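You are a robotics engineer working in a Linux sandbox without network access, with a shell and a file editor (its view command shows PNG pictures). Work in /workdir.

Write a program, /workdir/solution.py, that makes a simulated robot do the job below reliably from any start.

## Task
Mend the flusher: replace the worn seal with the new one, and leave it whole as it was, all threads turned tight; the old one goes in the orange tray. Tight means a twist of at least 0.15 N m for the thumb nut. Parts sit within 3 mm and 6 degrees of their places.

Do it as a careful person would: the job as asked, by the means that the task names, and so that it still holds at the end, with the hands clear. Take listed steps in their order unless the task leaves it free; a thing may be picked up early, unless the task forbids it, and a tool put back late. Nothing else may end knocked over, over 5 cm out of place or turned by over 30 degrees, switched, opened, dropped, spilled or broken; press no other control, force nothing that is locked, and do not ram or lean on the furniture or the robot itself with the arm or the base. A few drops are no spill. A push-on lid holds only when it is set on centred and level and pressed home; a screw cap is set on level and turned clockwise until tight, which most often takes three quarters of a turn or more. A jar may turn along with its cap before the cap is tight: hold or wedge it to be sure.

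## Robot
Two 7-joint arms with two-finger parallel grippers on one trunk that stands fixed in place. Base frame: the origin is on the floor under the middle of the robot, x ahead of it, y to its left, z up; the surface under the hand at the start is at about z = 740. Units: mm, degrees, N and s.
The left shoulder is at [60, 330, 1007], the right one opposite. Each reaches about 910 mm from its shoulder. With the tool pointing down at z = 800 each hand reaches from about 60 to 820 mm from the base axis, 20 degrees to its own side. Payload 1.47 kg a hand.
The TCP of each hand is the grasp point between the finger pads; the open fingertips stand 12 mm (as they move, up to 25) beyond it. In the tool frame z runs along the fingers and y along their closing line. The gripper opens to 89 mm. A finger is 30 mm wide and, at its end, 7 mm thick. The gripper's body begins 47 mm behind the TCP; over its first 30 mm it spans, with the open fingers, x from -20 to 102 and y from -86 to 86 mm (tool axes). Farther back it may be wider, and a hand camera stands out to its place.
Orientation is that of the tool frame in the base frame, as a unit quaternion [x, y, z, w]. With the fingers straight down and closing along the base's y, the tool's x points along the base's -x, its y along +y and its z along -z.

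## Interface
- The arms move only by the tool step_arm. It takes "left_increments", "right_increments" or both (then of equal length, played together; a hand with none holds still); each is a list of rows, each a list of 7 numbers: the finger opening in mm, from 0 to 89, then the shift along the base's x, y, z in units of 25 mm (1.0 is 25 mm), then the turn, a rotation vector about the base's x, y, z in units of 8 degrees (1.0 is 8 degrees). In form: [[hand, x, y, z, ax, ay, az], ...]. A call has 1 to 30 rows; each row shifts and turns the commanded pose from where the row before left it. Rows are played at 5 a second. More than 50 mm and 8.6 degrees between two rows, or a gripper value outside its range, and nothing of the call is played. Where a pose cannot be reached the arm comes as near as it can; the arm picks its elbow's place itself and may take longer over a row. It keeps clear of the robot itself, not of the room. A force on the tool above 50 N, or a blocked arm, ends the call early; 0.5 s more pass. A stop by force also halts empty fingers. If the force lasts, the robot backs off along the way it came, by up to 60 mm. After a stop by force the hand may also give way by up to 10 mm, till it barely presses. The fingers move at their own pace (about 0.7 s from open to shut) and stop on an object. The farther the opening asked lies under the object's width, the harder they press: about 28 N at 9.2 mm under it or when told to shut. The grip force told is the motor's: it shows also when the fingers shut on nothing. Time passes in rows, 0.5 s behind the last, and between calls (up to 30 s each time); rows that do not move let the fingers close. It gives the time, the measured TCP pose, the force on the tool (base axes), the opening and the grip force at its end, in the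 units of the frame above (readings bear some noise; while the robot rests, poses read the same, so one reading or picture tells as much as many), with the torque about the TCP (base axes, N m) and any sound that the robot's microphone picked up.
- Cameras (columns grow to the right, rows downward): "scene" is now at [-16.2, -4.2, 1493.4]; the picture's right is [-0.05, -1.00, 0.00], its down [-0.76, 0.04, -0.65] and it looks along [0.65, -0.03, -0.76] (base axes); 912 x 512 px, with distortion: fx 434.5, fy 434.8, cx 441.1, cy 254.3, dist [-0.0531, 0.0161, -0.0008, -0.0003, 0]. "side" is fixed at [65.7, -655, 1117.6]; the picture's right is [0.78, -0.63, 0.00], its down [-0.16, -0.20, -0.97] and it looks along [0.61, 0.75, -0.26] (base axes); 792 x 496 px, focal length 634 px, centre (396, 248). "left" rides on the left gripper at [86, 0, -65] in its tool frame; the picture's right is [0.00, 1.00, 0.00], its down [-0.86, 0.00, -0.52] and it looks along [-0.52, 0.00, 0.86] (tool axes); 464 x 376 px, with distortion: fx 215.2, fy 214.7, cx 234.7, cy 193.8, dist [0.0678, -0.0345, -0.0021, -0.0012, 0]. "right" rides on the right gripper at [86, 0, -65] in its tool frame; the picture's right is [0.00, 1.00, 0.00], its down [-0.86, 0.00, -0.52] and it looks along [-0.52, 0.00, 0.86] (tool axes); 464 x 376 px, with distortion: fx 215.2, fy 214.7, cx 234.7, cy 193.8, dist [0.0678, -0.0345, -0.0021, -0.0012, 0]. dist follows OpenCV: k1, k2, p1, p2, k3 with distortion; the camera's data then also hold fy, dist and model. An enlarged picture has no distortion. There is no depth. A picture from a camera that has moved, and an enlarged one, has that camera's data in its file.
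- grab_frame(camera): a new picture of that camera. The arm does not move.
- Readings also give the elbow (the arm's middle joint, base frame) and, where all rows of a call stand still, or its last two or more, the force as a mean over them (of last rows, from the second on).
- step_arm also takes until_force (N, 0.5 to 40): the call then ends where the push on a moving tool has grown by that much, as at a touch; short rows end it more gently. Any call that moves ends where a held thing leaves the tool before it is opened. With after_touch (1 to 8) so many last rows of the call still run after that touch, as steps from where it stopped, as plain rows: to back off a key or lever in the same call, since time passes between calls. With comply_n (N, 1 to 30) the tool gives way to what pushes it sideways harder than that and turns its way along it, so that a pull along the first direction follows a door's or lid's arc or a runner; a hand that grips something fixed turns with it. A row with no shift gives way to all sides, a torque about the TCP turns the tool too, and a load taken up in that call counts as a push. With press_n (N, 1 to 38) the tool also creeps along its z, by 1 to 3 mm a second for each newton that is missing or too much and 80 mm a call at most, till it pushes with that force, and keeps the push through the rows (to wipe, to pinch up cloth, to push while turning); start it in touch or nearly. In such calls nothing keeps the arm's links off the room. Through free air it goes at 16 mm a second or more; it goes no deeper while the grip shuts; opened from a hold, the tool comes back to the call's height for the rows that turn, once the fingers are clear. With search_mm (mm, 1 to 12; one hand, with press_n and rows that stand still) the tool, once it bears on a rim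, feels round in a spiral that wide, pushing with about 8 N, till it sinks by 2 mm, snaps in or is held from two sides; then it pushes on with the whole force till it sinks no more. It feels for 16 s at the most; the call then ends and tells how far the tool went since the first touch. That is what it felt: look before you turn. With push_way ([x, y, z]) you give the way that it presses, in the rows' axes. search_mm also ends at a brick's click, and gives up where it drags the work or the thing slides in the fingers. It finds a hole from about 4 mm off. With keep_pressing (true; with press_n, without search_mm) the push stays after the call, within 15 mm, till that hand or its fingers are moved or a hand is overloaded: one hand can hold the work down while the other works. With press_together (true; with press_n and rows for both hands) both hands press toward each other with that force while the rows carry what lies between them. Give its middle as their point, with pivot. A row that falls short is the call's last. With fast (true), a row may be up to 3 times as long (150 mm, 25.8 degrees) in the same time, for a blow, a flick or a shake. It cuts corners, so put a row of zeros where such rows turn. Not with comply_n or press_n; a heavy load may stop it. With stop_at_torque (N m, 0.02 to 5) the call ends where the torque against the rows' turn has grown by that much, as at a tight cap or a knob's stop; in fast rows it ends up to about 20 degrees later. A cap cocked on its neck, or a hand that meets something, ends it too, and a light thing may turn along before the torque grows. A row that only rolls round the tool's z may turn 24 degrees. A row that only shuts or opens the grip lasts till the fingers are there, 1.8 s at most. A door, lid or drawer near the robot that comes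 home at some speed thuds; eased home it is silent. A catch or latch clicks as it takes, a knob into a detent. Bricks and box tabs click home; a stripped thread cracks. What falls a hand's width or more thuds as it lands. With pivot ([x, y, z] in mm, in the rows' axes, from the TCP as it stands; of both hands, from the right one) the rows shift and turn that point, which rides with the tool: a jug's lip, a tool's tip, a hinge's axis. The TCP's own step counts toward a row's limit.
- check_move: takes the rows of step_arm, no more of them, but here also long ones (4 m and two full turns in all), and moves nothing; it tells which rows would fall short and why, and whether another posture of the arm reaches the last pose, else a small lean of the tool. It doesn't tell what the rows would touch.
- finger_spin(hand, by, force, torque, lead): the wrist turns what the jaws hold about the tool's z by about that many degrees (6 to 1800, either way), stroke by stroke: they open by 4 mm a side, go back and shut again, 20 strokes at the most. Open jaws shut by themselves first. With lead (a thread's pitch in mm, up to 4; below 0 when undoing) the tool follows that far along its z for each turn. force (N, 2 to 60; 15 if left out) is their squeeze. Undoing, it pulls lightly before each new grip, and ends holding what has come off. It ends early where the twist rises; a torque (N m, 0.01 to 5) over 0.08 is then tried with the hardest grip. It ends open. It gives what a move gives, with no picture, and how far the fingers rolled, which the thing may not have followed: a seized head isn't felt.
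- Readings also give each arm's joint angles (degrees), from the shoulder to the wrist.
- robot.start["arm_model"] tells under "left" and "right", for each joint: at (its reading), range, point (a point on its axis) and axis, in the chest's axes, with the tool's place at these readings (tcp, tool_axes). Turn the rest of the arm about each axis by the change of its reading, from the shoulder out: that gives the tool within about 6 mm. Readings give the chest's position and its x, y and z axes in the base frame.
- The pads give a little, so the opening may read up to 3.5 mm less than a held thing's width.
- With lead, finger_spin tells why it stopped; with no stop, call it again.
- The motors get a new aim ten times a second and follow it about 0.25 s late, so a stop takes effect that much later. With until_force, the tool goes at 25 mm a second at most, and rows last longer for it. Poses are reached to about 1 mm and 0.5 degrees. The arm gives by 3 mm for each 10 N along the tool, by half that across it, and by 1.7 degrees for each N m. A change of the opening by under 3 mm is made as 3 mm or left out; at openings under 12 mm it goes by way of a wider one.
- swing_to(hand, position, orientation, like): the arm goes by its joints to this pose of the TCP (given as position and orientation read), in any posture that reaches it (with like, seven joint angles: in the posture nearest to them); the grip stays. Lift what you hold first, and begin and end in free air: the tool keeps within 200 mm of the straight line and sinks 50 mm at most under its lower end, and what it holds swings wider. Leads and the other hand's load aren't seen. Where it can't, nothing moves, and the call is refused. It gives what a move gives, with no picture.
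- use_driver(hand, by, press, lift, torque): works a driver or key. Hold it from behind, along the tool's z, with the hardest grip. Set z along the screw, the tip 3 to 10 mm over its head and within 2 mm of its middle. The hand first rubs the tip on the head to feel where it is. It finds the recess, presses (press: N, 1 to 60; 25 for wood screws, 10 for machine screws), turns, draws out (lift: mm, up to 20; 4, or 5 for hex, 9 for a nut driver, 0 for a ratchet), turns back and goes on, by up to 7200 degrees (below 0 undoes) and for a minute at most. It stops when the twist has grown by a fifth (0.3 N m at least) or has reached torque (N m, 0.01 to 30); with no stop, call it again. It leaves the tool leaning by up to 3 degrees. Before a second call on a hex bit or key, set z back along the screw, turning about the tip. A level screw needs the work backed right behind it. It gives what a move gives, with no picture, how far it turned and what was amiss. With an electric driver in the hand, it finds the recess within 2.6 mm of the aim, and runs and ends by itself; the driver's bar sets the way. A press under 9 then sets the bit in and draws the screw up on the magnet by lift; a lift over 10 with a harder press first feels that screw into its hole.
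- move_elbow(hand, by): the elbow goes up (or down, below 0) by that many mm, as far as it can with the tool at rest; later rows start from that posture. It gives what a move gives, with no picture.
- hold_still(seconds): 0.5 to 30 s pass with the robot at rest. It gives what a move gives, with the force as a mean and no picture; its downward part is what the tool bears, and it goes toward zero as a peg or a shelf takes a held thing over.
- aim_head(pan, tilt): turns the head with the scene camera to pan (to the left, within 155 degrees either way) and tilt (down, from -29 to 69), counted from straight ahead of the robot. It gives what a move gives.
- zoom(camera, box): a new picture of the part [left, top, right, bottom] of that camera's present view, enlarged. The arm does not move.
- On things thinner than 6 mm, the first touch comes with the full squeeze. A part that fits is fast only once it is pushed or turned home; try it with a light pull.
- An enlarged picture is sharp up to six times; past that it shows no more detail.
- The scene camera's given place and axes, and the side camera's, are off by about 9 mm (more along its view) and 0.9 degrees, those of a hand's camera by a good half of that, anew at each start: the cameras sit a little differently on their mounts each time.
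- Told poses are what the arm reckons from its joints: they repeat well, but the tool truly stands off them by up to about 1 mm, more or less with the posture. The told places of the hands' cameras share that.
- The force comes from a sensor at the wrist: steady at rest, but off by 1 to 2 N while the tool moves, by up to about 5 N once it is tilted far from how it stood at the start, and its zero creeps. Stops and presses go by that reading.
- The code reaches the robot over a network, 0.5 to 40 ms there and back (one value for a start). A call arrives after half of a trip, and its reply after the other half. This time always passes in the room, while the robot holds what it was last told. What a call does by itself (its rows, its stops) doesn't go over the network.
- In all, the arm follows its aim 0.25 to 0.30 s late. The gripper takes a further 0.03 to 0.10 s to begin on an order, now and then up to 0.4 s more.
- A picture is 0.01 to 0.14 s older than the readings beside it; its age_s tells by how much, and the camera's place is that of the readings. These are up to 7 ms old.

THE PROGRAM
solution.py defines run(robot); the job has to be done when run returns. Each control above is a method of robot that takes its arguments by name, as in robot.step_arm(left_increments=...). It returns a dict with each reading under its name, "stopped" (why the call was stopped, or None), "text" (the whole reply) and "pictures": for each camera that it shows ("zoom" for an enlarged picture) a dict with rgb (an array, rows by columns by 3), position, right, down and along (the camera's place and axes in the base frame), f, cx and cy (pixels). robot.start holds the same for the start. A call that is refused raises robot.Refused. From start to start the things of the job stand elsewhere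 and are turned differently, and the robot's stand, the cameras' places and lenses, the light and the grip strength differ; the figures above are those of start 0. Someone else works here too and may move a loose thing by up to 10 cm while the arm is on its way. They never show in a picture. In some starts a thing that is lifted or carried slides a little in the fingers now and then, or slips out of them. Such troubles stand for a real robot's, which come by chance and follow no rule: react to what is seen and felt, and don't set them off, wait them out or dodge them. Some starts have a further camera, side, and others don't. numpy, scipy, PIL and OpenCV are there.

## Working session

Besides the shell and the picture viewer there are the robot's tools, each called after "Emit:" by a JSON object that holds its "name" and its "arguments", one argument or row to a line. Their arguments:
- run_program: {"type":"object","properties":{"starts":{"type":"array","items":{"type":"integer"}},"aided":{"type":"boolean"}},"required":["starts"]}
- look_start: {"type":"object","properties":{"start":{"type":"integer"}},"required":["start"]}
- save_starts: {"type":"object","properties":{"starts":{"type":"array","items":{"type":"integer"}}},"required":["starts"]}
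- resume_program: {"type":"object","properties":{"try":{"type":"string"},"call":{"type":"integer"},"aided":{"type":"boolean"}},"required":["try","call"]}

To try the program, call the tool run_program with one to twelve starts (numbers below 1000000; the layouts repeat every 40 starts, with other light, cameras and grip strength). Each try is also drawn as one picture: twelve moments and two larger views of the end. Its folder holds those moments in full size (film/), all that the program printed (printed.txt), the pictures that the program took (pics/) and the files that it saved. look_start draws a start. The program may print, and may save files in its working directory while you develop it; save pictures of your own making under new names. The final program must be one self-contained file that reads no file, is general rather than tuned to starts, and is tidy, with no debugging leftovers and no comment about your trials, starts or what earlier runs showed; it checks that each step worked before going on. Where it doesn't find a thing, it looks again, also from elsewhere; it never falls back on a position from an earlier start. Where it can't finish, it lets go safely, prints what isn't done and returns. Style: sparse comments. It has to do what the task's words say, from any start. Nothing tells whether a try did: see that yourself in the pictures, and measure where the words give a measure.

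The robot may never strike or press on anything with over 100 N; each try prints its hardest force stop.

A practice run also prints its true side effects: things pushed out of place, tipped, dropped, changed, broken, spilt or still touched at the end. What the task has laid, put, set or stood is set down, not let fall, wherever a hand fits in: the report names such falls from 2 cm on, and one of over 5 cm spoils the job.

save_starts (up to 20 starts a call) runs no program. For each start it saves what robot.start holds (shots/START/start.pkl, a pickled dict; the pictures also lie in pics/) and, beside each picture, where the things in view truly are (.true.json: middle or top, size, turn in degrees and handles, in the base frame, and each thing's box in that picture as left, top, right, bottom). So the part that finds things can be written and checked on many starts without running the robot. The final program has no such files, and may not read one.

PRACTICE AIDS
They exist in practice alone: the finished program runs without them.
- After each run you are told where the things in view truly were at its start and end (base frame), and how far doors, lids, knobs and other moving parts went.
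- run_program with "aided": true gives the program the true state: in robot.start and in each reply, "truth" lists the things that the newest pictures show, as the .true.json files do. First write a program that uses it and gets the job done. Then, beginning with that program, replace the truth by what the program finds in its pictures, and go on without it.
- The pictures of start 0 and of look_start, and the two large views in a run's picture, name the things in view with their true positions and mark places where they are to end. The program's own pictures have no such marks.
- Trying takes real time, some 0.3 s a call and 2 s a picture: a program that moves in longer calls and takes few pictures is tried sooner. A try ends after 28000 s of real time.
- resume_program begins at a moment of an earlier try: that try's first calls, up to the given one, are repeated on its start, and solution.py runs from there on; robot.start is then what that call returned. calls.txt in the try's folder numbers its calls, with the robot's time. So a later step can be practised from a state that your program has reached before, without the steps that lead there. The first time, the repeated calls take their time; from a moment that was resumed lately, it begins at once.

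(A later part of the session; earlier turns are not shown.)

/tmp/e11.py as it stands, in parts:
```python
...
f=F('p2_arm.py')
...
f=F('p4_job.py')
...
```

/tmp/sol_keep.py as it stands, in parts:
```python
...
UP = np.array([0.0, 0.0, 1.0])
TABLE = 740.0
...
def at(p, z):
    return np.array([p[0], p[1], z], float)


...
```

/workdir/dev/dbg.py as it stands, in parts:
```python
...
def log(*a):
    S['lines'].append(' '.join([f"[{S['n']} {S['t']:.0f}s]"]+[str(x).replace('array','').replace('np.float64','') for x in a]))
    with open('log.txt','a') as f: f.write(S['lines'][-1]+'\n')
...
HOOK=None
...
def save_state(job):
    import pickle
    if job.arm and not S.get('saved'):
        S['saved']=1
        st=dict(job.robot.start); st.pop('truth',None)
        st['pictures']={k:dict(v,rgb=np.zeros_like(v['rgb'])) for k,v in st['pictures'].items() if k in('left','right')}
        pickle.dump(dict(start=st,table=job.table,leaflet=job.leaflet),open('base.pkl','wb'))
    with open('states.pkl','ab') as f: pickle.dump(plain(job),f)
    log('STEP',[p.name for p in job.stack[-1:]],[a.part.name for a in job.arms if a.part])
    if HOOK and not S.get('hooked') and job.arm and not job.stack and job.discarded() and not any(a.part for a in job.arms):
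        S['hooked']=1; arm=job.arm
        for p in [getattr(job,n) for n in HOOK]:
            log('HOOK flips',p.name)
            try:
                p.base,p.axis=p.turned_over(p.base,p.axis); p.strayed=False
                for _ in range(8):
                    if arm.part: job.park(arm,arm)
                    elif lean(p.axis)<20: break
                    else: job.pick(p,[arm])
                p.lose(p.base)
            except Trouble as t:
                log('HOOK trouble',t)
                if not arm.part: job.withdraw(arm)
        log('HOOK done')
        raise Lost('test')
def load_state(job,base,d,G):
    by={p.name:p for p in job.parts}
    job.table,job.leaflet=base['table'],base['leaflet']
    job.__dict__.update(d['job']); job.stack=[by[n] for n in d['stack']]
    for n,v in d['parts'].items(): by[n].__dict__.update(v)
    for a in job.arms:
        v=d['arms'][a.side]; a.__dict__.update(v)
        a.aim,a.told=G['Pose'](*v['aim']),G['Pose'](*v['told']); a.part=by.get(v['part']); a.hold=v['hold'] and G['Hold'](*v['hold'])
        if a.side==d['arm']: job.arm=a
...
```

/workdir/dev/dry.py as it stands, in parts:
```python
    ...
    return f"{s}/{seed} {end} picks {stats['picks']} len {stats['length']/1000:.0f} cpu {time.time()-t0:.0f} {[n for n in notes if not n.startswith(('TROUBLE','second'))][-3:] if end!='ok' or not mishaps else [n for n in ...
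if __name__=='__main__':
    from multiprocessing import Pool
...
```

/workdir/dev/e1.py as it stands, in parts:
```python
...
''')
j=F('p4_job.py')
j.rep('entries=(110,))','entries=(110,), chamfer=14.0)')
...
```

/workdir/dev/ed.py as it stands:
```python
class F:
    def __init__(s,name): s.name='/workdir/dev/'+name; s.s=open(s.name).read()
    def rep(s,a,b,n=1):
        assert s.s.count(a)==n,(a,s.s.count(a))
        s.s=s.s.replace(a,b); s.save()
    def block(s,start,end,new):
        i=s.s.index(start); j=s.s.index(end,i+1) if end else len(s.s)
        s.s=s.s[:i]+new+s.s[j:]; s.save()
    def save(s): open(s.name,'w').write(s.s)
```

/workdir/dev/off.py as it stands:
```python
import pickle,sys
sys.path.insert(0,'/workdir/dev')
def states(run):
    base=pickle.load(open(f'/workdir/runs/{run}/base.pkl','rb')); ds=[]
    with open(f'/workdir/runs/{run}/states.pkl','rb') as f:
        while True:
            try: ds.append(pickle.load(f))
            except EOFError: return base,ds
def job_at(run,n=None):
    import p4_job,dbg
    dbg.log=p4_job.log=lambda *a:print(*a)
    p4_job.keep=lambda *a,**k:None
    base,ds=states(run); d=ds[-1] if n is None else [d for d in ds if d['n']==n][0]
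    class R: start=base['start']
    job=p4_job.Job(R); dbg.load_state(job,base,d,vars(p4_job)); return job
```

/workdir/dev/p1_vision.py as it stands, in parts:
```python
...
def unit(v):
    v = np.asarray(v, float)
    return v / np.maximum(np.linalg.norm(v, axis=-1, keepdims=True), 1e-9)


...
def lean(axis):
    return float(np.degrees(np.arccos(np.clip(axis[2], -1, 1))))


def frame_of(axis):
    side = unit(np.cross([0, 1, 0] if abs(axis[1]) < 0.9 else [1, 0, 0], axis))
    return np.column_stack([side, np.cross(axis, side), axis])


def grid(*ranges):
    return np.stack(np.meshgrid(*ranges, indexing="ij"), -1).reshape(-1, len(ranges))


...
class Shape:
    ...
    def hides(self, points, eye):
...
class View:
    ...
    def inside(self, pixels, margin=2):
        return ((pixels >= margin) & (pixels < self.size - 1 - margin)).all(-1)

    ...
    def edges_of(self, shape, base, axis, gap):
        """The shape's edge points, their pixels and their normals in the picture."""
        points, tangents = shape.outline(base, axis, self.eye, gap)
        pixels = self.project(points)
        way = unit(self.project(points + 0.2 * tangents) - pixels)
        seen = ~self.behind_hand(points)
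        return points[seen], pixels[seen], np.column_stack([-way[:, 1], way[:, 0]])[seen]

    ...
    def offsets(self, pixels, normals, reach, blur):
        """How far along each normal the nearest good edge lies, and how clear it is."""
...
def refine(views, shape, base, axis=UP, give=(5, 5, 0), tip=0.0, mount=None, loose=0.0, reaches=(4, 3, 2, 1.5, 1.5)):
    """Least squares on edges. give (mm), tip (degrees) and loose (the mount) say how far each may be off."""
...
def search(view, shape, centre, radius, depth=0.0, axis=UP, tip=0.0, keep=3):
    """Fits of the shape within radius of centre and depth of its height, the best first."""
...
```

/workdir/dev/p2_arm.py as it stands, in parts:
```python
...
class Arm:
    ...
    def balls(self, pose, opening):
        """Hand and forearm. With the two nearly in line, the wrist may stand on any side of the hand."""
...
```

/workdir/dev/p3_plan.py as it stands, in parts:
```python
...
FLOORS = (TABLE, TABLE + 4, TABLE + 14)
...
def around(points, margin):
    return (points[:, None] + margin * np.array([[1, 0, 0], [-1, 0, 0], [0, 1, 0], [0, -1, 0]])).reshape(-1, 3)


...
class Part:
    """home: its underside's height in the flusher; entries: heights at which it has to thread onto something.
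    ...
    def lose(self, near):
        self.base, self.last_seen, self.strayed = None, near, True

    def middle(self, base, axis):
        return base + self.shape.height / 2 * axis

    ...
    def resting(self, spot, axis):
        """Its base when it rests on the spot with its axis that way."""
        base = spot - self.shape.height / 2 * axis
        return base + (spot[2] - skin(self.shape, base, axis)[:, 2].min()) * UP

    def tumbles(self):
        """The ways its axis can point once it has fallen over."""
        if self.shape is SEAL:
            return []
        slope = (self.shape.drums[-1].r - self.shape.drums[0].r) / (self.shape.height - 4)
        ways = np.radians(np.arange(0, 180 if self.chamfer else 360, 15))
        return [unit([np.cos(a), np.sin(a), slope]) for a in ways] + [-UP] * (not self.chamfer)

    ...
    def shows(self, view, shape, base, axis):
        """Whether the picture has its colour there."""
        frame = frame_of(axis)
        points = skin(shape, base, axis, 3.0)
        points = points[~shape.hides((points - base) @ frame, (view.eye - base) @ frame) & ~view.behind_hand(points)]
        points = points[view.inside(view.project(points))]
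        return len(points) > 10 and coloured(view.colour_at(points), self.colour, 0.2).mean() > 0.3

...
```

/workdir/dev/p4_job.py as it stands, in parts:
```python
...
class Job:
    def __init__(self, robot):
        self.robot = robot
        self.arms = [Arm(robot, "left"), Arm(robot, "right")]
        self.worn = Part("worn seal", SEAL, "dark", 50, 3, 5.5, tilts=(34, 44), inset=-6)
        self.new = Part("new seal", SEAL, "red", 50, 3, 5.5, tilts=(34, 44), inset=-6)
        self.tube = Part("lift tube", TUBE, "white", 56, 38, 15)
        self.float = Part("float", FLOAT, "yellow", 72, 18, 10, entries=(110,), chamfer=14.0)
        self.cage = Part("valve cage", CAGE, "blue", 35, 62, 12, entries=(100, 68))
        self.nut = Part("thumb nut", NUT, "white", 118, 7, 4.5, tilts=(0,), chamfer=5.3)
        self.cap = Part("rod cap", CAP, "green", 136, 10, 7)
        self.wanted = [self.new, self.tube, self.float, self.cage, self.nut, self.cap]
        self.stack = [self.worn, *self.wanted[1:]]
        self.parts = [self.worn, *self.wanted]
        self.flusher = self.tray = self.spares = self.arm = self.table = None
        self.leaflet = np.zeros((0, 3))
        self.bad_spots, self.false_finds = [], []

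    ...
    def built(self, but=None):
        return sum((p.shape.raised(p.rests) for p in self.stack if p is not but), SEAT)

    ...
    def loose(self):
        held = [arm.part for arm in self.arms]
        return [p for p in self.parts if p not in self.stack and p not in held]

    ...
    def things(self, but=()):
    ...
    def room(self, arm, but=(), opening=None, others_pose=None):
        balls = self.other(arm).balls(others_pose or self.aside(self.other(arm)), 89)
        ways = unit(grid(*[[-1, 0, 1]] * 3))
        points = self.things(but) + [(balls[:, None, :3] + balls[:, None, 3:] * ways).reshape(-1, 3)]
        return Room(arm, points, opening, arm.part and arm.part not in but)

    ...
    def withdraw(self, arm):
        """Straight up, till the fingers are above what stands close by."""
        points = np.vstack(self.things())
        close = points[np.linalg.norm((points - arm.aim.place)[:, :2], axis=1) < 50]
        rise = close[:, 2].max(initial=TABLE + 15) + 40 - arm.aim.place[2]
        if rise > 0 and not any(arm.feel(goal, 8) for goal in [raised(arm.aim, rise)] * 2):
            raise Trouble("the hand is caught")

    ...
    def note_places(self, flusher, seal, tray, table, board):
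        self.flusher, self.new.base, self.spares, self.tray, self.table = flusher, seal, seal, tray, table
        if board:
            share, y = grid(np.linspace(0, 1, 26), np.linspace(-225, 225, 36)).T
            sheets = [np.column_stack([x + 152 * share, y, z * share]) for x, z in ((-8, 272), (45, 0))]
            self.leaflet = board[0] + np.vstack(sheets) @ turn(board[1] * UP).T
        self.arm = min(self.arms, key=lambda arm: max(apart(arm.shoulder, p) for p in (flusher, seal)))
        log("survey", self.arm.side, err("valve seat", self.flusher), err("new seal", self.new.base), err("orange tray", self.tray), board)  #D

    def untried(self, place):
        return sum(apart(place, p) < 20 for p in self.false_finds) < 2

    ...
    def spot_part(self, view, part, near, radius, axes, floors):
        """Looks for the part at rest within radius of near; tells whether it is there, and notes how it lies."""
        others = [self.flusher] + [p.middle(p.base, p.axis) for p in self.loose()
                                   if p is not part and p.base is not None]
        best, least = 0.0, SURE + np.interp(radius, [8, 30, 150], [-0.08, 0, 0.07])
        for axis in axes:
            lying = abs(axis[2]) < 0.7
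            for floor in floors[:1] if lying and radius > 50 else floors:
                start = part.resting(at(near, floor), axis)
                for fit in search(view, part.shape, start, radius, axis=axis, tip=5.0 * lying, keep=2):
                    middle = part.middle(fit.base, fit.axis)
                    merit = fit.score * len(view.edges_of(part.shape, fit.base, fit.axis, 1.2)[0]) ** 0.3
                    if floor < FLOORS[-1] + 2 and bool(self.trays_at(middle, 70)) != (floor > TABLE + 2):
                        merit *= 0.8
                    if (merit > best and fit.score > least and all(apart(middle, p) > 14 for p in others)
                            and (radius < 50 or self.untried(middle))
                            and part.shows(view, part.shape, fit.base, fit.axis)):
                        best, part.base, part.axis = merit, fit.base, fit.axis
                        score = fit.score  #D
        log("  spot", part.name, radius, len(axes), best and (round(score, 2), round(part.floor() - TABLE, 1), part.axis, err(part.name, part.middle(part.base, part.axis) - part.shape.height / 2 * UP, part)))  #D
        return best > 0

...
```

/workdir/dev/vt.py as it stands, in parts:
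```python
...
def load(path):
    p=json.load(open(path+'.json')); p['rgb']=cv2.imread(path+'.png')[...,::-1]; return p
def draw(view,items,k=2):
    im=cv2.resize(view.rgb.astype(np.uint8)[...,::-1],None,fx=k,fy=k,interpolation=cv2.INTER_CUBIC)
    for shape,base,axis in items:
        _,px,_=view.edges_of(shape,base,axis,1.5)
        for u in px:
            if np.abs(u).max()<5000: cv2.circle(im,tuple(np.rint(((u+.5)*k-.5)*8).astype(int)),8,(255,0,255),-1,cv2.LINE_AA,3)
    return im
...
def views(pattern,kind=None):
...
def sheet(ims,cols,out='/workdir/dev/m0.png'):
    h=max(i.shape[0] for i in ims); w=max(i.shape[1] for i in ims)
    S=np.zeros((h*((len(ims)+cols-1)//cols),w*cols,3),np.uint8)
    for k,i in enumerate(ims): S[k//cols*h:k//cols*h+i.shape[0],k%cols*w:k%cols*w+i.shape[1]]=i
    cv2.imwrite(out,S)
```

View /workdir/dev/m0.png

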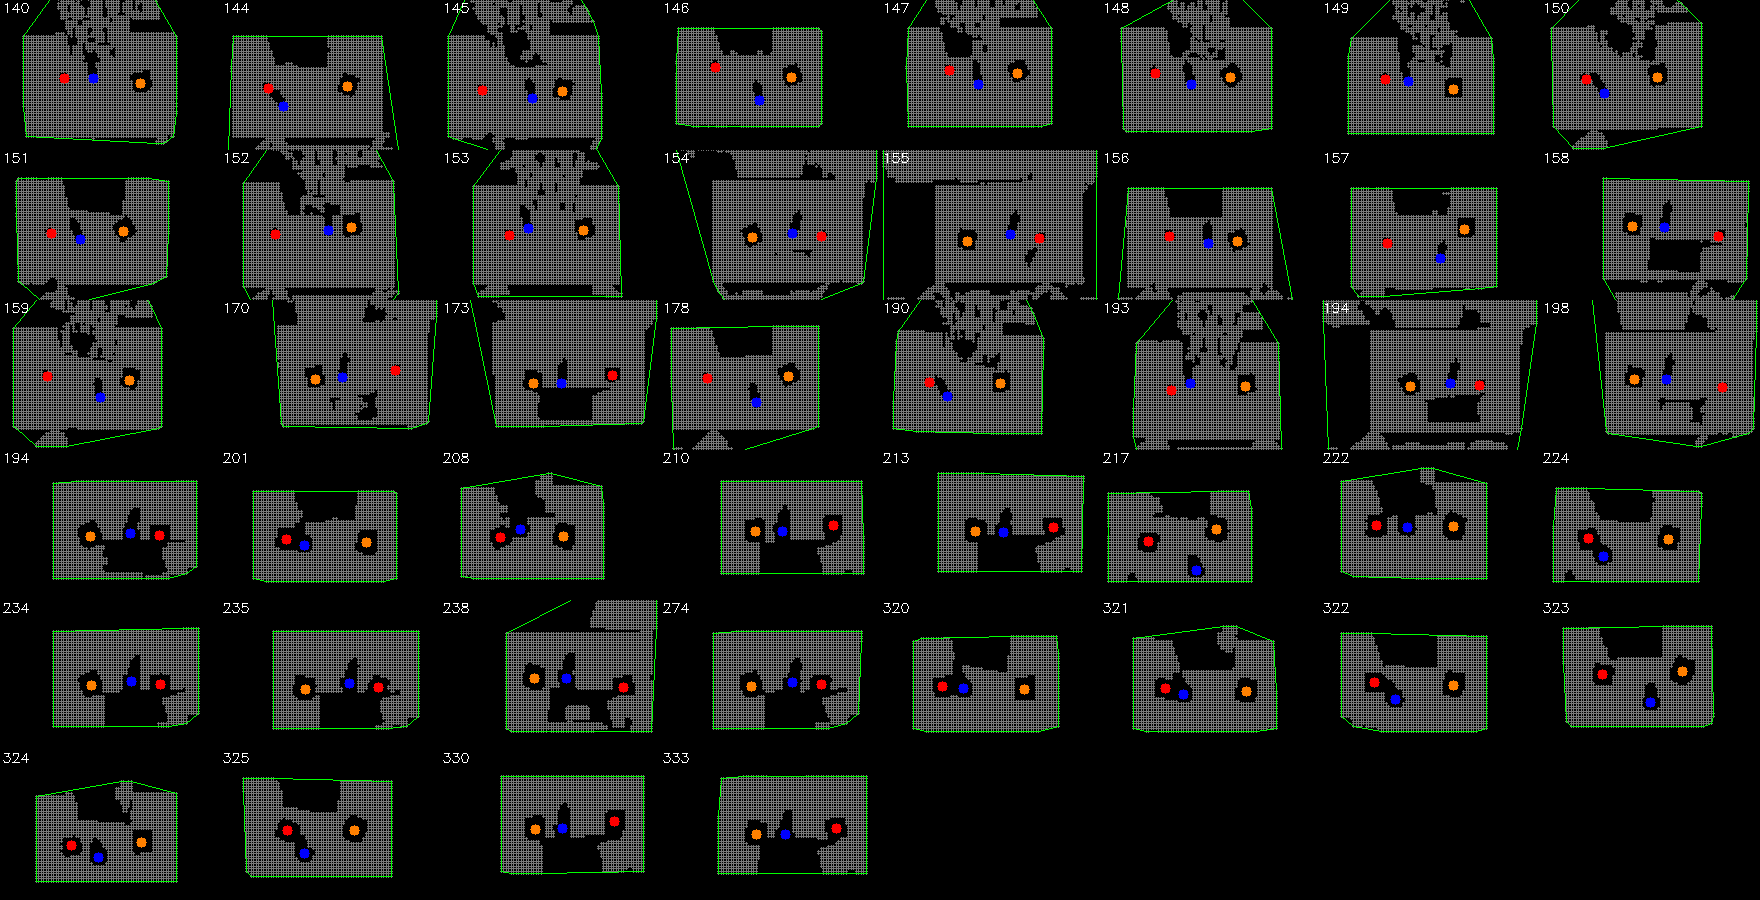

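View /workdir/runs/054_start333/film.png

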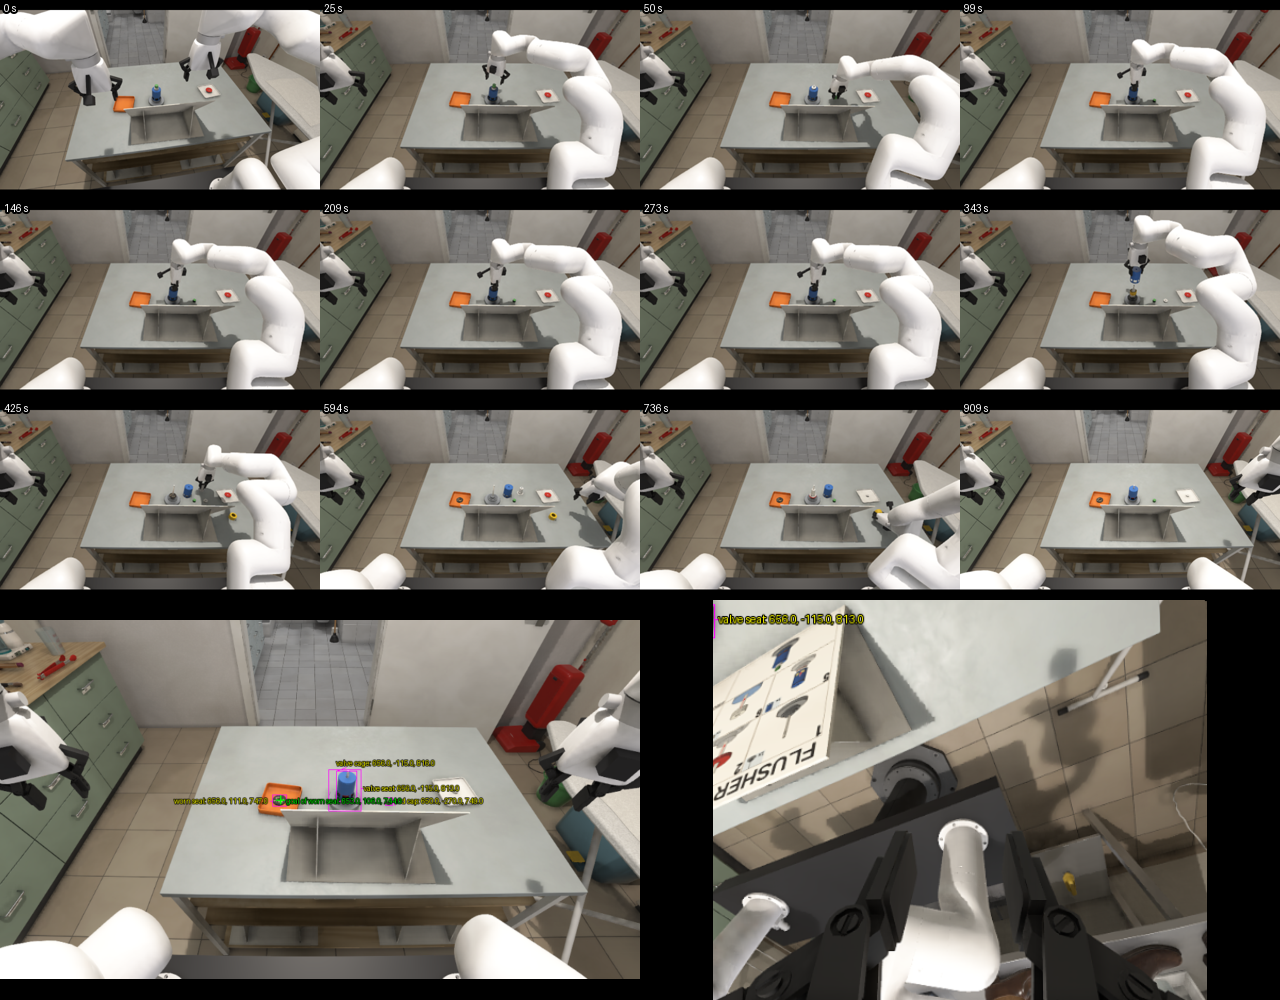

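```bash
cd /workdir/dev; cat > e3.py <<'EOF'
from ed import F
j=F('p4_job.py')
j.rep('''        self.flusher = self.tray = self.spares = self.arm = self.table = None
        self.leaflet = np.zeros((0, 3))
''','''        self.flusher = self.tray = self.spares = self.arm = self.table = self.bounds = None
        self.leaflet = np.zeros((0, 3))
''')
j.rep('''        points = self.things(but) + [(balls[:, None, :3] + balls[:, None, 3:] * ways).reshape(-1, 3)]
''','''        # furniture may stand beside the table
        fence = grid(np.arange(150.0, 1000, 25), self.bounds[:, 1] + [-70, 70], TABLE + np.arange(0, 180, 25))
        points = self.things(but) + [fence, (balls[:, None, :3] + balls[:, None, 3:] * ways).reshape(-1, 3)]
''')
j.rep('''        self.flusher, self.new.base, self.spares, self.tray, self.table = flusher, seal, seal, tray, table
''','''        self.flusher, self.new.base, self.spares, self.tray, self.table = flusher, seal, seal, tray, table
        places, edge = table
        top = np.vstack([places[(edge > 0) & (places[:, 0] < 950)], around(np.array([flusher, seal, tray]), 90)])
        self.bounds = np.array([top.min(0) - 10, top.max(0) + 10])[:, :2]
''')
j.rep('''    def untried(self, place):
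''','''    def on_table(self, place):
        return ((self.bounds[0] < place[:2]) & (place[:2] < self.bounds[1])).all()

    def untried(self, place):
''')
j.rep('''                            and (radius < 50 or self.untried(middle))
''','''                            and self.on_table(middle) and (radius < 50 or self.untried(middle))
''')
d=F('dbg.py')
d.rep("""                p.lose(p.base)
            except Trouble as t:
                log('HOOK trouble',t)
                if not arm.part: job.withdraw(arm)
""","""            except Trouble as t:
                log('HOOK trouble',t); p.strayed=True
                if arm.part: raise
                job.withdraw(arm)
        for p in [getattr(job,n) for n in HOOK]:
            if p.base is not None: p.lose(p.base)
""")
d.rep("    job.table,job.leaflet=base['table'],base['leaflet']\n","    job.note_places(d['job']['flusher'],d['job']['spares'],d['job']['tray'],base['table'],None); job.leaflet=base['leaflet']\n")
EOF
PYTHONPATH=. python3 e3.py; cat > ev_false.py <<'EOF'
from vt import *
import off,p4_job,multiprocessing as mp
from p4_job import *
def one(f):
    run=f.split('/')[-2]; out=[]
    for v,d in views(f,'over'):
        try: base,ds=off.states(run)
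        except Exception: break
        n=max([x['n'] for x in ds if x['n']<=d['n']]); job=off.job_at(run,n); p4_job.log=lambda *a:None
        for part in (job.nut,job.tube):
            if d['name']==part.name: continue
            true=part.base if part in job.loose() else None
            ghost=Part('ghost',part.shape,'white',0,part.level,5,chamfer=part.chamfer)
            if job.spot_part(v,ghost,d['spot'],150,ghost.tumbles(),[*FLOORS]):
                sc=refine([v],ghost.shape,ghost.base,ghost.axis).score
                im=draw(v,[(ghost.shape,ghost.base,ghost.axis)],1); cv2.putText(im,f"{run} {d['n']} {part.name} {sc:.2f}",(5,18),0,0.55,(0,0,255),2); out.append(im)
            else: out.append(None)
        if len(out)>=2: break
    return out
if __name__=='__main__':
    with mp.Pool(2) as p: R=sum(p.map(one,sorted(glob.glob('/workdir/runs/0[3-5]*/views.pkl')),1),[])
    ims=[i for i in R if i is not None]; print(len(R),len(ims)); sheet(ims[:20],4)
EOF
time PYTHONPATH=.:$PYTHONPATH OMP_NUM_THREADS=1 timeout 570 python3 ev_false.py
```

```text
survey left at [581.7 223.8 740. ] at [661.4 350.5 754. ] at [ 697.5 -245.7  744. ] None
survey left at [581.3 223.9 740. ] at [661.4 350.5 754. ] at [ 697.5 -245.7  744. ] None
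survey left at [581.5 222.9 740. ] at [661.4 350.5 754. ] at [ 697.5 -245.7  744. ] None
survey left at [707.3 110.6 740. ] at [694.4 433.8 754. ] at [ 750.2 -139.5  744. ] None
survey left at [707.3 110.  740. ] at [694.4 433.8 754. ] at [ 750.2 -139.5  744. ] None
survey left at [707.9 109.3 740. ] at [694.4 433.8 754. ] at [ 750.2 -139.5  744. ] None
survey left at [707.7 109.8 740. ] at [694.4 433.8 754. ] at [ 750.2 -139.5  744. ] None
survey left at [707.4 109.7 740. ] at [694.4 433.8 754. ] at [ 750.2 -139.5  744. ] None
survey left at [494. -13. 740.] at [712.8 361.6 754. ] at [ 719.9 -262.5  744. ] None
survey left at [642.2 248.9 740. ] at [675.4 409.6 754. ] at [ 683.5 -174.7  744. ] None
survey left at [384.5 101.3 740. ] at [619.5 486.3 754. ] at [704.5 -71.  744. ] None
survey left at [707.3 190.4 740. ] at [736.4 440.6 754. ] at [ 729.3 -183.2  744. ] None
survey left at [576.2 234.5 740. ] at [618.2 457.3 754. ] at [ 637.  -114.1  744. ] None
survey left at [689.  179.5 740. ] at [597.9 309.4 754. ] at [ 629.8 -280.2  744. ] None
survey right at [ 708.7 -134.1  740. ] at [ 627.9 -584.2  754. ] at [704.3 122.5 744. ] None
survey right at [698.6 -95.4 740. ] at [ 742.  -517.6  754. ] at [686.  124.7 744. ] None
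survey right at [ 709.1 -133.7  740. ] at [ 628.1 -584.   754. ] at [704.1 124.  744. ] None
survey left at [512.6 275.  740. ] at [661.7 443.  754. ] at [ 627.6 -188.3  744. ] None
survey left at [500.1  89.1 740. ] at [554.2 310.2 754. ] at [ 611.3 -263.   744. ] None
survey right at [699.1 -96.1 740. ] at [ 745.9 -519.7  754. ] at [687.5 124.3 744. ] None
survey left at [581.7 223.7 740. ] at [661.4 350.5 754. ] at [ 697.5 -245.7  744. ] None
survey left at [581.3 223.7 740. ] at [661.4 350.5 754. ] at [ 697.5 -245.7  744. ] None
survey left at [581.6 223.1 740. ] at [661.4 350.5 754. ] at [ 697.5 -245.7  744. ] None
survey left at [707.4 110.  740. ] at [694.4 433.8 754. ] at [ 750.2 -139.5  744. ] None
survey left at [707.3 109.7 740. ] at [694.4 433.8 754. ] at [ 750.2 -139.5  744. ] None
survey left at [707.8 109.2 740. ] at [694.4 433.8 754. ] at [ 750.2 -139.5  744. ] None
survey left at [707.4 110.6 740. ] at [694.4 433.8 754. ] at [ 750.2 -139.5  744. ] None
survey left at [619.7 203.7 740. ] at [637.5 368.2 754. ] at [ 595.4 -282.4  744. ] None
survey left at [533.6 313.6 740. ] at [633.8 465.8 754. ] at [655.1 -99.8 744. ] None
survey left at [625.2 112.6 740. ] at [685.6 303.5 754. ] at [ 658.7 -276.8  744. ] None
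survey left at [707.8 109.4 740. ] at [684.9 410.6 754. ] at [ 728.5 -154.4  744. ] None
survey left at [695.6 131.  740. ] at [691.5 362.2 754. ] at [ 648.5 -243.2  744. ] None
survey left at [695.3 130.7 740. ] at [688.9 357.8 754. ] at [ 648.1 -235.7  744. ] None
survey right at [ 661.9 -174.6  740. ] at [ 636.2 -397.4  754. ] at [631.2 157.1 744. ] None
survey right at [ 655.8 -115.2  740. ] at [ 699.4 -522.5  754. ] at [655.4 109.5 744. ] None
survey left at [619.4 203.9 740. ] at [636.5 368.8 754. ] at [ 595.6 -282.9  744. ] None
survey left at [580.4 205.6 740. ] at [613.1 357.2 754. ] at [ 598.4 -305.7  744. ] None
survey left at [493.3 -14.5 740. ] at [725.9 377.2 754. ] at [ 718.7 -263.4  744. ] None
survey left at [492.3 194.8 740. ] at [678.2 340.6 754. ] at [ 669.  -203.1  744. ] None
survey right at [ 657.  -114.1  740. ] at [ 690.6 -533.4  754. ] at [655.4 110.3 744. ] None
68 51
real	4m2.528s
user	7m42.347s
sys	0m4.741s
```

View /workdir/dev/m0.png

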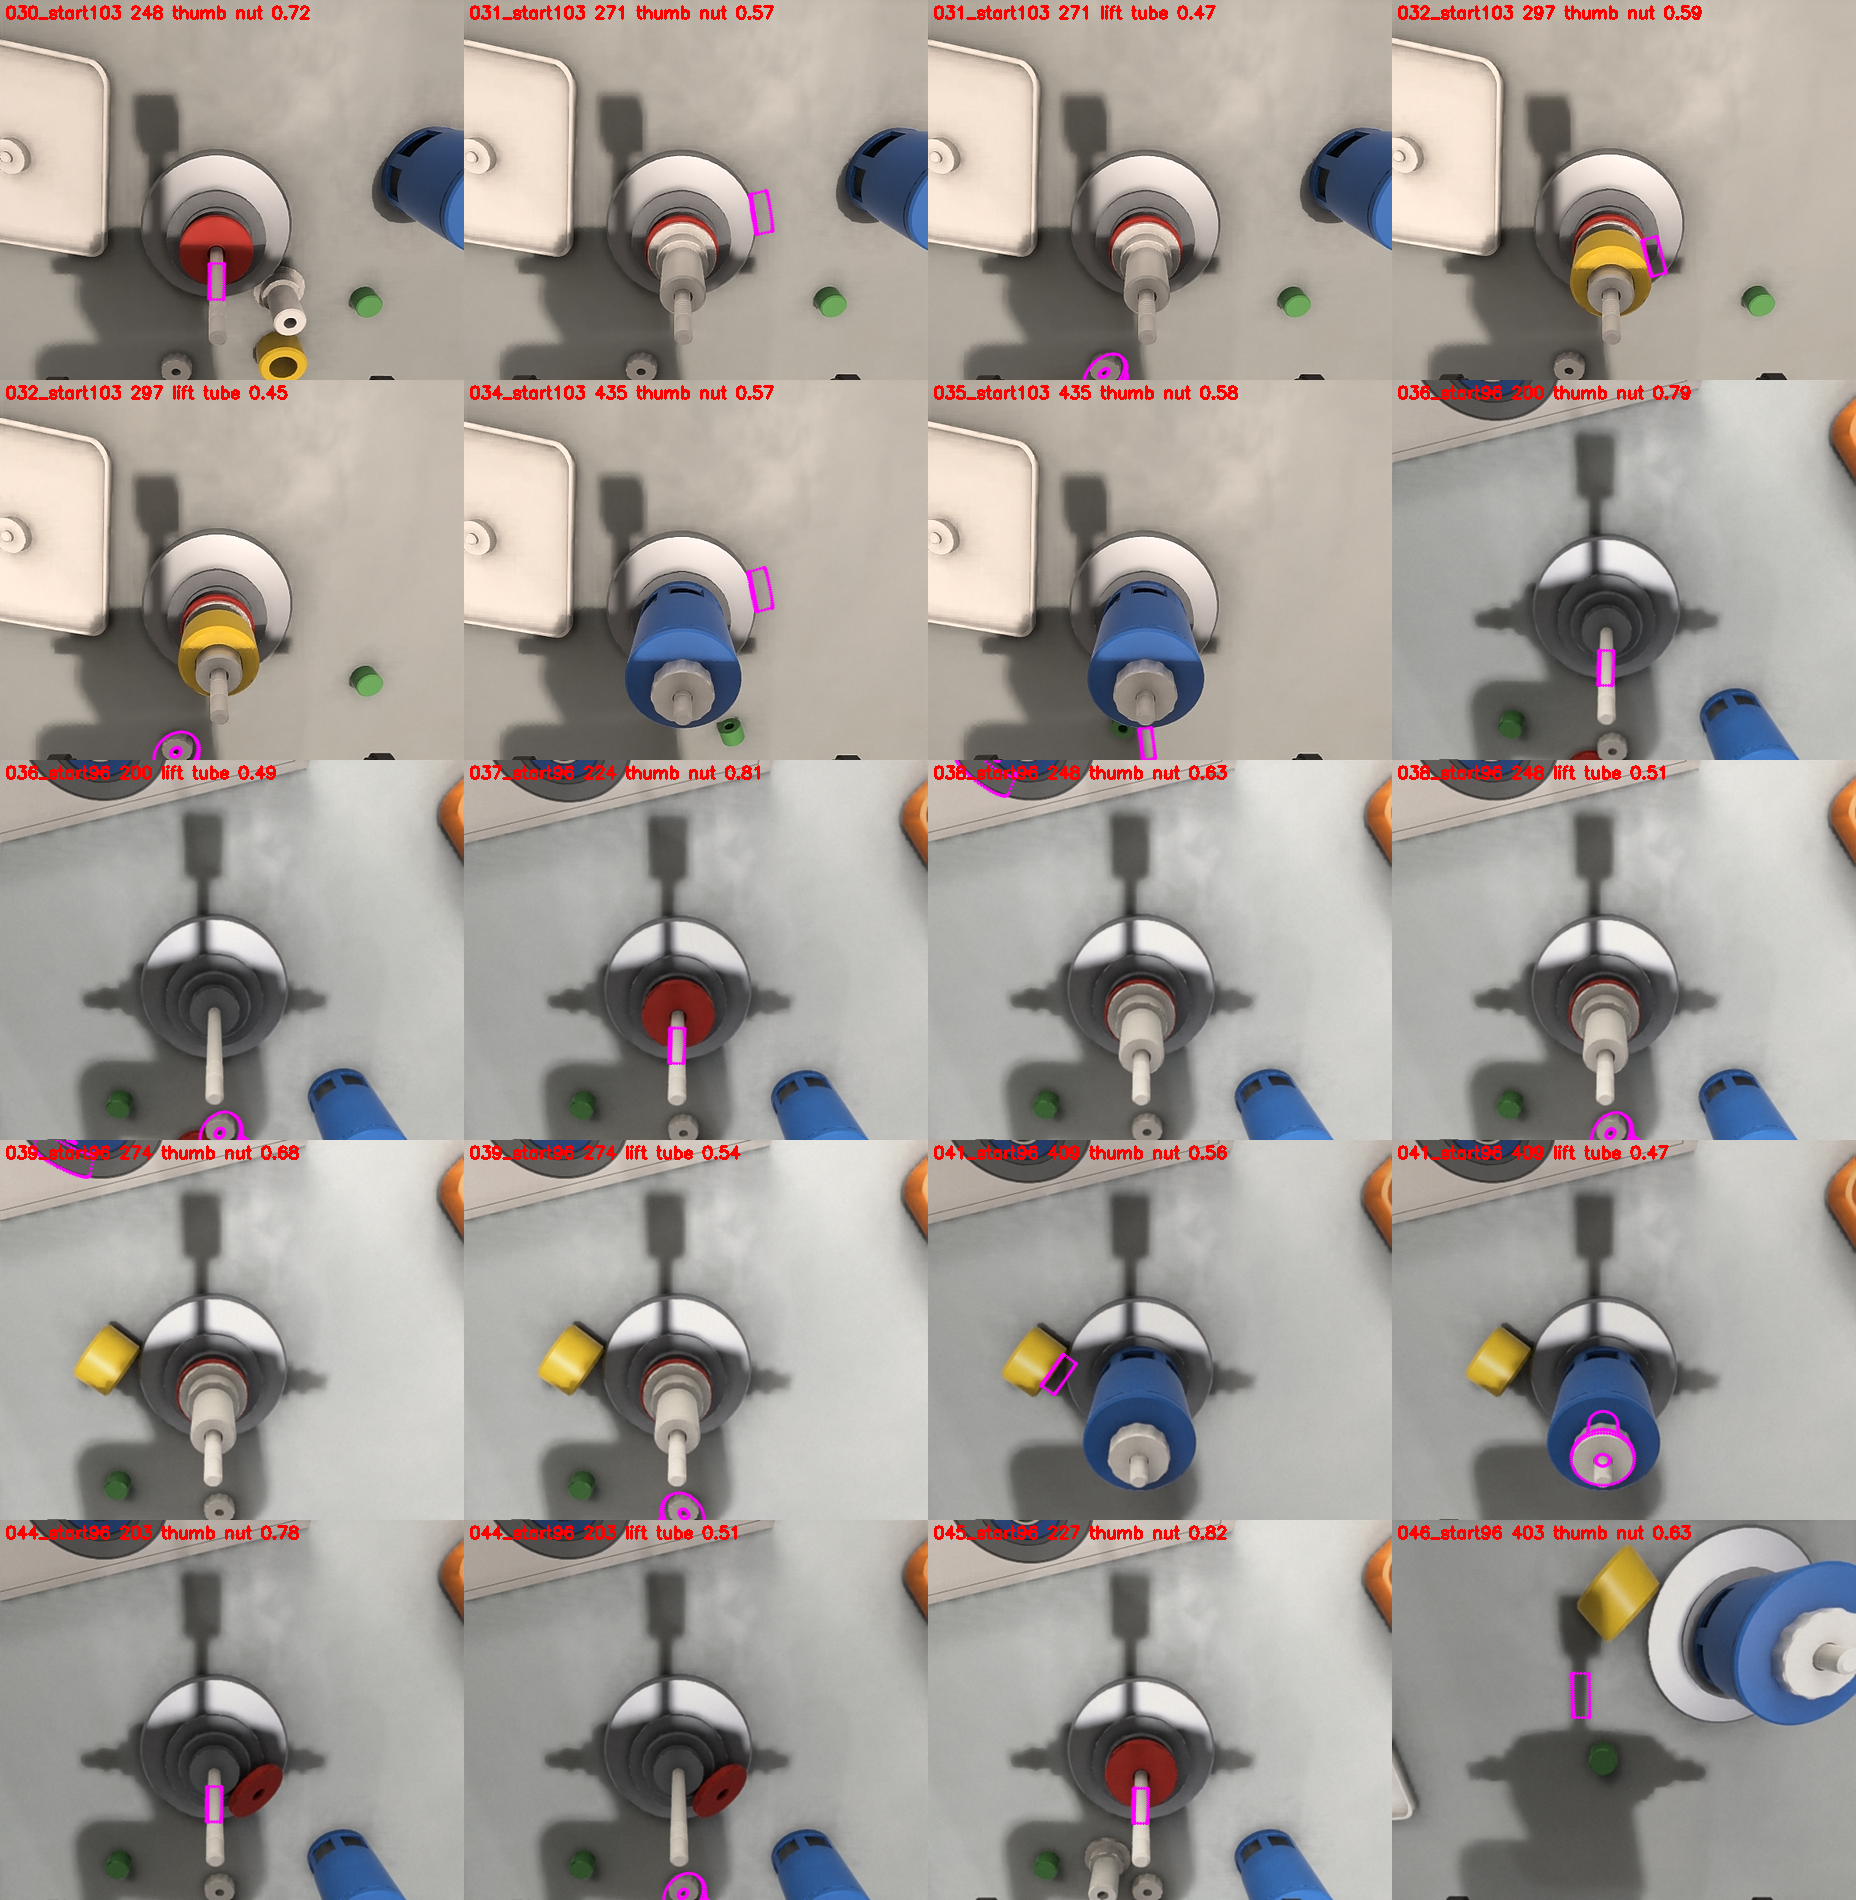

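```bash
cd /workdir/dev; cat > ev_false.py <<'EOF'
from vt import *
import off,p4_job,dbg,multiprocessing as mp,io,contextlib
from p4_job import *
def feats(job,v,part,fit):
    pts,px,n=v.edges_of(part.shape,fit.base,fit.axis,1.2); ins=v.inside(px,4)
    scale=v.scale(fit.base); zoom=max(1,0.2*scale)
    miss,clear=v.offsets(px,n,1.5*zoom,np.clip(0.4*scale,1,2)); hit=clear*np.exp(-(miss/zoom/1.3)**2)*ins
    a=np.radians(np.arange(0,180,15)); w=(n@np.array([np.cos(a),np.sin(a)]))**4
    weakest=(hit@w/w.sum(0)).min()
    o=unit(px-px.mean(0)); sg=np.sign((o*n).sum(1))[:,None]; a=np.radians(np.arange(0,360,15)); w=np.maximum((n*sg)@np.array([np.cos(a),np.sin(a)]),0)**4
    side=(hit@w/(w.sum(0)+1e-9)).min()
    hid=np.zeros(len(pts),bool)
    for sh,b,ax in [(job.built(),job.flusher,UP)]+[(p.shape,p.base,p.axis) for p in job.loose() if p.base is not None and p.name!=part.name]:
        hid|=sh.hides((pts-b)@frame_of(ax),(v.eye-b)@frame_of(ax))
    return fit.score,weakest,side,ins.mean(),hid.mean()
def one(f):
    run=f.split('/')[-2]; out=[]; seen=0
    for v,d in views(f):
        if d['kind'] not in('over','part') or (d['kind']=='part' and abs(d['axis'][2])>0.9 and (d['axis'][2]>0 or d['name']!='lift tube')): continue
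        try: base,ds=off.states(run)
        except Exception: break
        with contextlib.redirect_stdout(io.StringIO()): job=off.job_at(run,max([x['n'] for x in ds if x['n']<=d['n']]))
        p4_job.log=lambda *a:None
        part=[p for p in job.parts if p.name==d['name']][0]
        if d['kind']=='part':
            job.false_finds=[]
            if job.spot_part(v,part,part.middle(d['base'],d['axis']),8,[d['axis']],FLOORS[:1]):
                fit=refine([v],part.shape,part.base,part.axis); out.append(('close',run,d['n'],part.name,round(lean(part.axis)),*feats(job,v,part,fit)))
            continue
        job.false_finds=[]
        if any(job.spot_part(v,part,d['spot'],150,axes,[*FLOORS,TABLE+18]) for axes in([UP],part.tumbles())):
            fit=refine([v],part.shape,part.base,part.axis); out.append(('true?',run,d['n'],part.name,round(lean(part.axis)),*feats(job,v,part,fit)))
        seen+=1
        if seen>1: continue
        for g in (job.nut,job.tube):
            if d['name']==g.name: continue
            ghost=Part('ghost',g.shape,'white',0,g.level,5,chamfer=g.chamfer)
            for axis in ghost.tumbles():
                for fit in search(v,g.shape,ghost.resting(at(d['spot'],TABLE),axis),150,axis=axis,tip=5.0,keep=5):
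                    m=ghost.middle(fit.base,fit.axis)
                    if fit.score>0.45 and job.on_table(m) and ghost.shows(v,g.shape,fit.base,fit.axis): out.append(('false',run,d['n'],g.name,round(lean(axis)),*feats(job,v,ghost,fit),fit.base,fit.axis))
    return out
if __name__=='__main__':
    with mp.Pool(2) as p: R=sum(p.map(one,sorted(glob.glob('/workdir/runs/0[2-5]*/views.pkl')),1),[])
    pickle.dump(R,open('false.pkl','wb')); print(len(R))
EOF
time PYTHONPATH=.:$PYTHONPATH OMP_NUM_THREADS=1 python3 ev_false.py; python3 - <<'EOF'
import pickle,numpy as np
np.set_printoptions(precision=2,suppress=True,linewidth=200)
R=pickle.load(open('/workdir/dev/false.pkl','rb'))
for r in sorted(R,key=lambda r:(r[0],r[3],r[4])):
    if r[0]=='true?': print(*r[:5],np.array(r[5:10]))
for name in set(r[3] for r in R):
    A=np.array([r[5:10] for r in R if r[0]=='close' and r[3]==name and not(r[1]=='054_start323' and r[2]>490)])
    if len(A): print('close',name,len(A),A.min(0),np.median(A,0))
print('close false',np.array([r[5:10] for r in R if r[0]=='close' and r[1]=='054_start323' and r[2]>490]))
F=[r for r in R if r[0]=='false' and r[8]>0.9 and r[9]<0.3]; print(len([r for r in R if r[0]=='false']),len(F))
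for r in sorted(F,key=lambda r:-r[7])[:14]: print(*r[:5],np.array(r[5:10]))
print(np.sort([r[6] for r in F])[::-1][:20])
EOF
```

```text
Still running in the background as job /tmp/bash_jobs.1000/387d1cd7f920 (pid 13582).
```

```bash
cd /workdir/dev; ls; cat /tmp/bash_jobs.1000/387d1cd7f920/stdout | tail -50; cat /tmp/bash_jobs.1000/387d1cd7f920/rc; cat ev_false.py
```

```text
__pycache__
bak8
build.py
cur.py
dbg.py
dry.py
dry_new.txt
e1.py
e2.py
e3.py
ed.py
ev_blur.py
ev_false.py
ev_hold.py
ev_ring.py
ev_table.py
final_052.py
fitshapes.py
hand.pkl
hull.py
layouts.pkl
layouts.py
lib.py
m0.png
m1.png
m302.png
m309.png
m311.png
mk_real.py
mont.py
off.py
p1_vision.py
p2_arm.py
p3_plan.py
p4_job.py
real.pkl
ring.pkl
scores.py
stat.sh
summ.py
t1.py
t10.py
t11.py
t12.py
t13.py
t14.py
t15.py
t16.py
t17.py
t18.py
t19.py
t2.py
t3.py
t4.py
t5.py
t6.py
t7.py
t8.py
t9.py
und.py
v.png
vt.py
from vt import *
import off,p4_job,dbg,multiprocessing as mp,io,contextlib
from p4_job import *
def feats(job,v,part,fit):
    pts,px,n=v.edges_of(part.shape,fit.base,fit.axis,1.2); ins=v.inside(px,4)
    scale=v.scale(fit.base); zoom=max(1,0.2*scale)
    miss,clear=v.offsets(px,n,1.5*zoom,np.clip(0.4*scale,1,2)); hit=clear*np.exp(-(miss/zoom/1.3)**2)*ins
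    a=np.radians(np.arange(0,180,15)); w=(n@np.array([np.cos(a),np.sin(a)]))**4
    weakest=(hit@w/w.sum(0)).min()
    o=unit(px-px.mean(0)); sg=np.sign((o*n).sum(1))[:,None]; a=np.radians(np.arange(0,360,15)); w=np.maximum((n*sg)@np.array([np.cos(a),np.sin(a)]),0)**4
    side=(hit@w/(w.sum(0)+1e-9)).min()
    hid=np.zeros(len(pts),bool)
    for sh,b,ax in [(job.built(),job.flusher,UP)]+[(p.shape,p.base,p.axis) for p in job.loose() if p.base is not None and p.name!=part.name]:
        hid|=sh.hides((pts-b)@frame_of(ax),(v.eye-b)@frame_of(ax))
    return fit.score,weakest,side,ins.mean(),hid.mean()
def one(f):
    run=f.split('/')[-2]; out=[]; seen=0
    for v,d in views(f):
        if d['kind'] not in('over','part') or (d['kind']=='part' and abs(d['axis'][2])>0.9 and (d['axis'][2]>0 or d['name']!='lift tube')): continue
        try: base,ds=off.states(run)
        except Exception: break
        with contextlib.redirect_stdout(io.StringIO()): job=off.job_at(run,max([x['n'] for x in ds if x['n']<=d['n']]))
        p4_job.log=lambda *a:None
        part=[p for p in job.parts if p.name==d['name']][0]
        if d['kind']=='part':
            job.false_finds=[]
            if job.spot_part(v,part,part.middle(d['base'],d['axis']),8,[d['axis']],FLOORS[:1]):
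                fit=refine([v],part.shape,part.base,part.axis); out.append(('close',run,d['n'],part.name,round(lean(part.axis)),*feats(job,v,part,fit)))
            continue
        job.false_finds=[]
        if any(job.spot_part(v,part,d['spot'],150,axes,[*FLOORS,TABLE+18]) for axes in([UP],part.tumbles())):
            fit=refine([v],part.shape,part.base,part.axis); out.append(('true?',run,d['n'],part.name,round(lean(part.axis)),*feats(job,v,part,fit)))
        seen+=1
        if seen>1: continue
        for g in (job.nut,job.tube):
            if d['name']==g.name: continue
            ghost=Part('ghost',g.shape,'white',0,g.level,5,chamfer=g.chamfer)
            for axis in ghost.tumbles():
                for fit in search(v,g.shape,ghost.resting(at(d['spot'],TABLE),axis),150,axis=axis,tip=5.0,keep=5):
                    m=ghost.middle(fit.base,fit.axis)
                    if fit.score>0.45 and job.on_table(m) and ghost.shows(v,g.shape,fit.base,fit.axis): out.append(('false',run,d['n'],g.name,round(lean(axis)),*feats(job,v,ghost,fit),fit.base,fit.axis))
    return out
if __name__=='__main__':
    with mp.Pool(2) as p: R=sum(p.map(one,sorted(glob.glob('/workdir/runs/0[2-5]*/views.pkl')),1),[])
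    pickle.dump(R,open('false.pkl','wb')); print(len(R))cat: /tmp/bash_jobs.1000/387d1cd7f920/rc: No such file or directory
```

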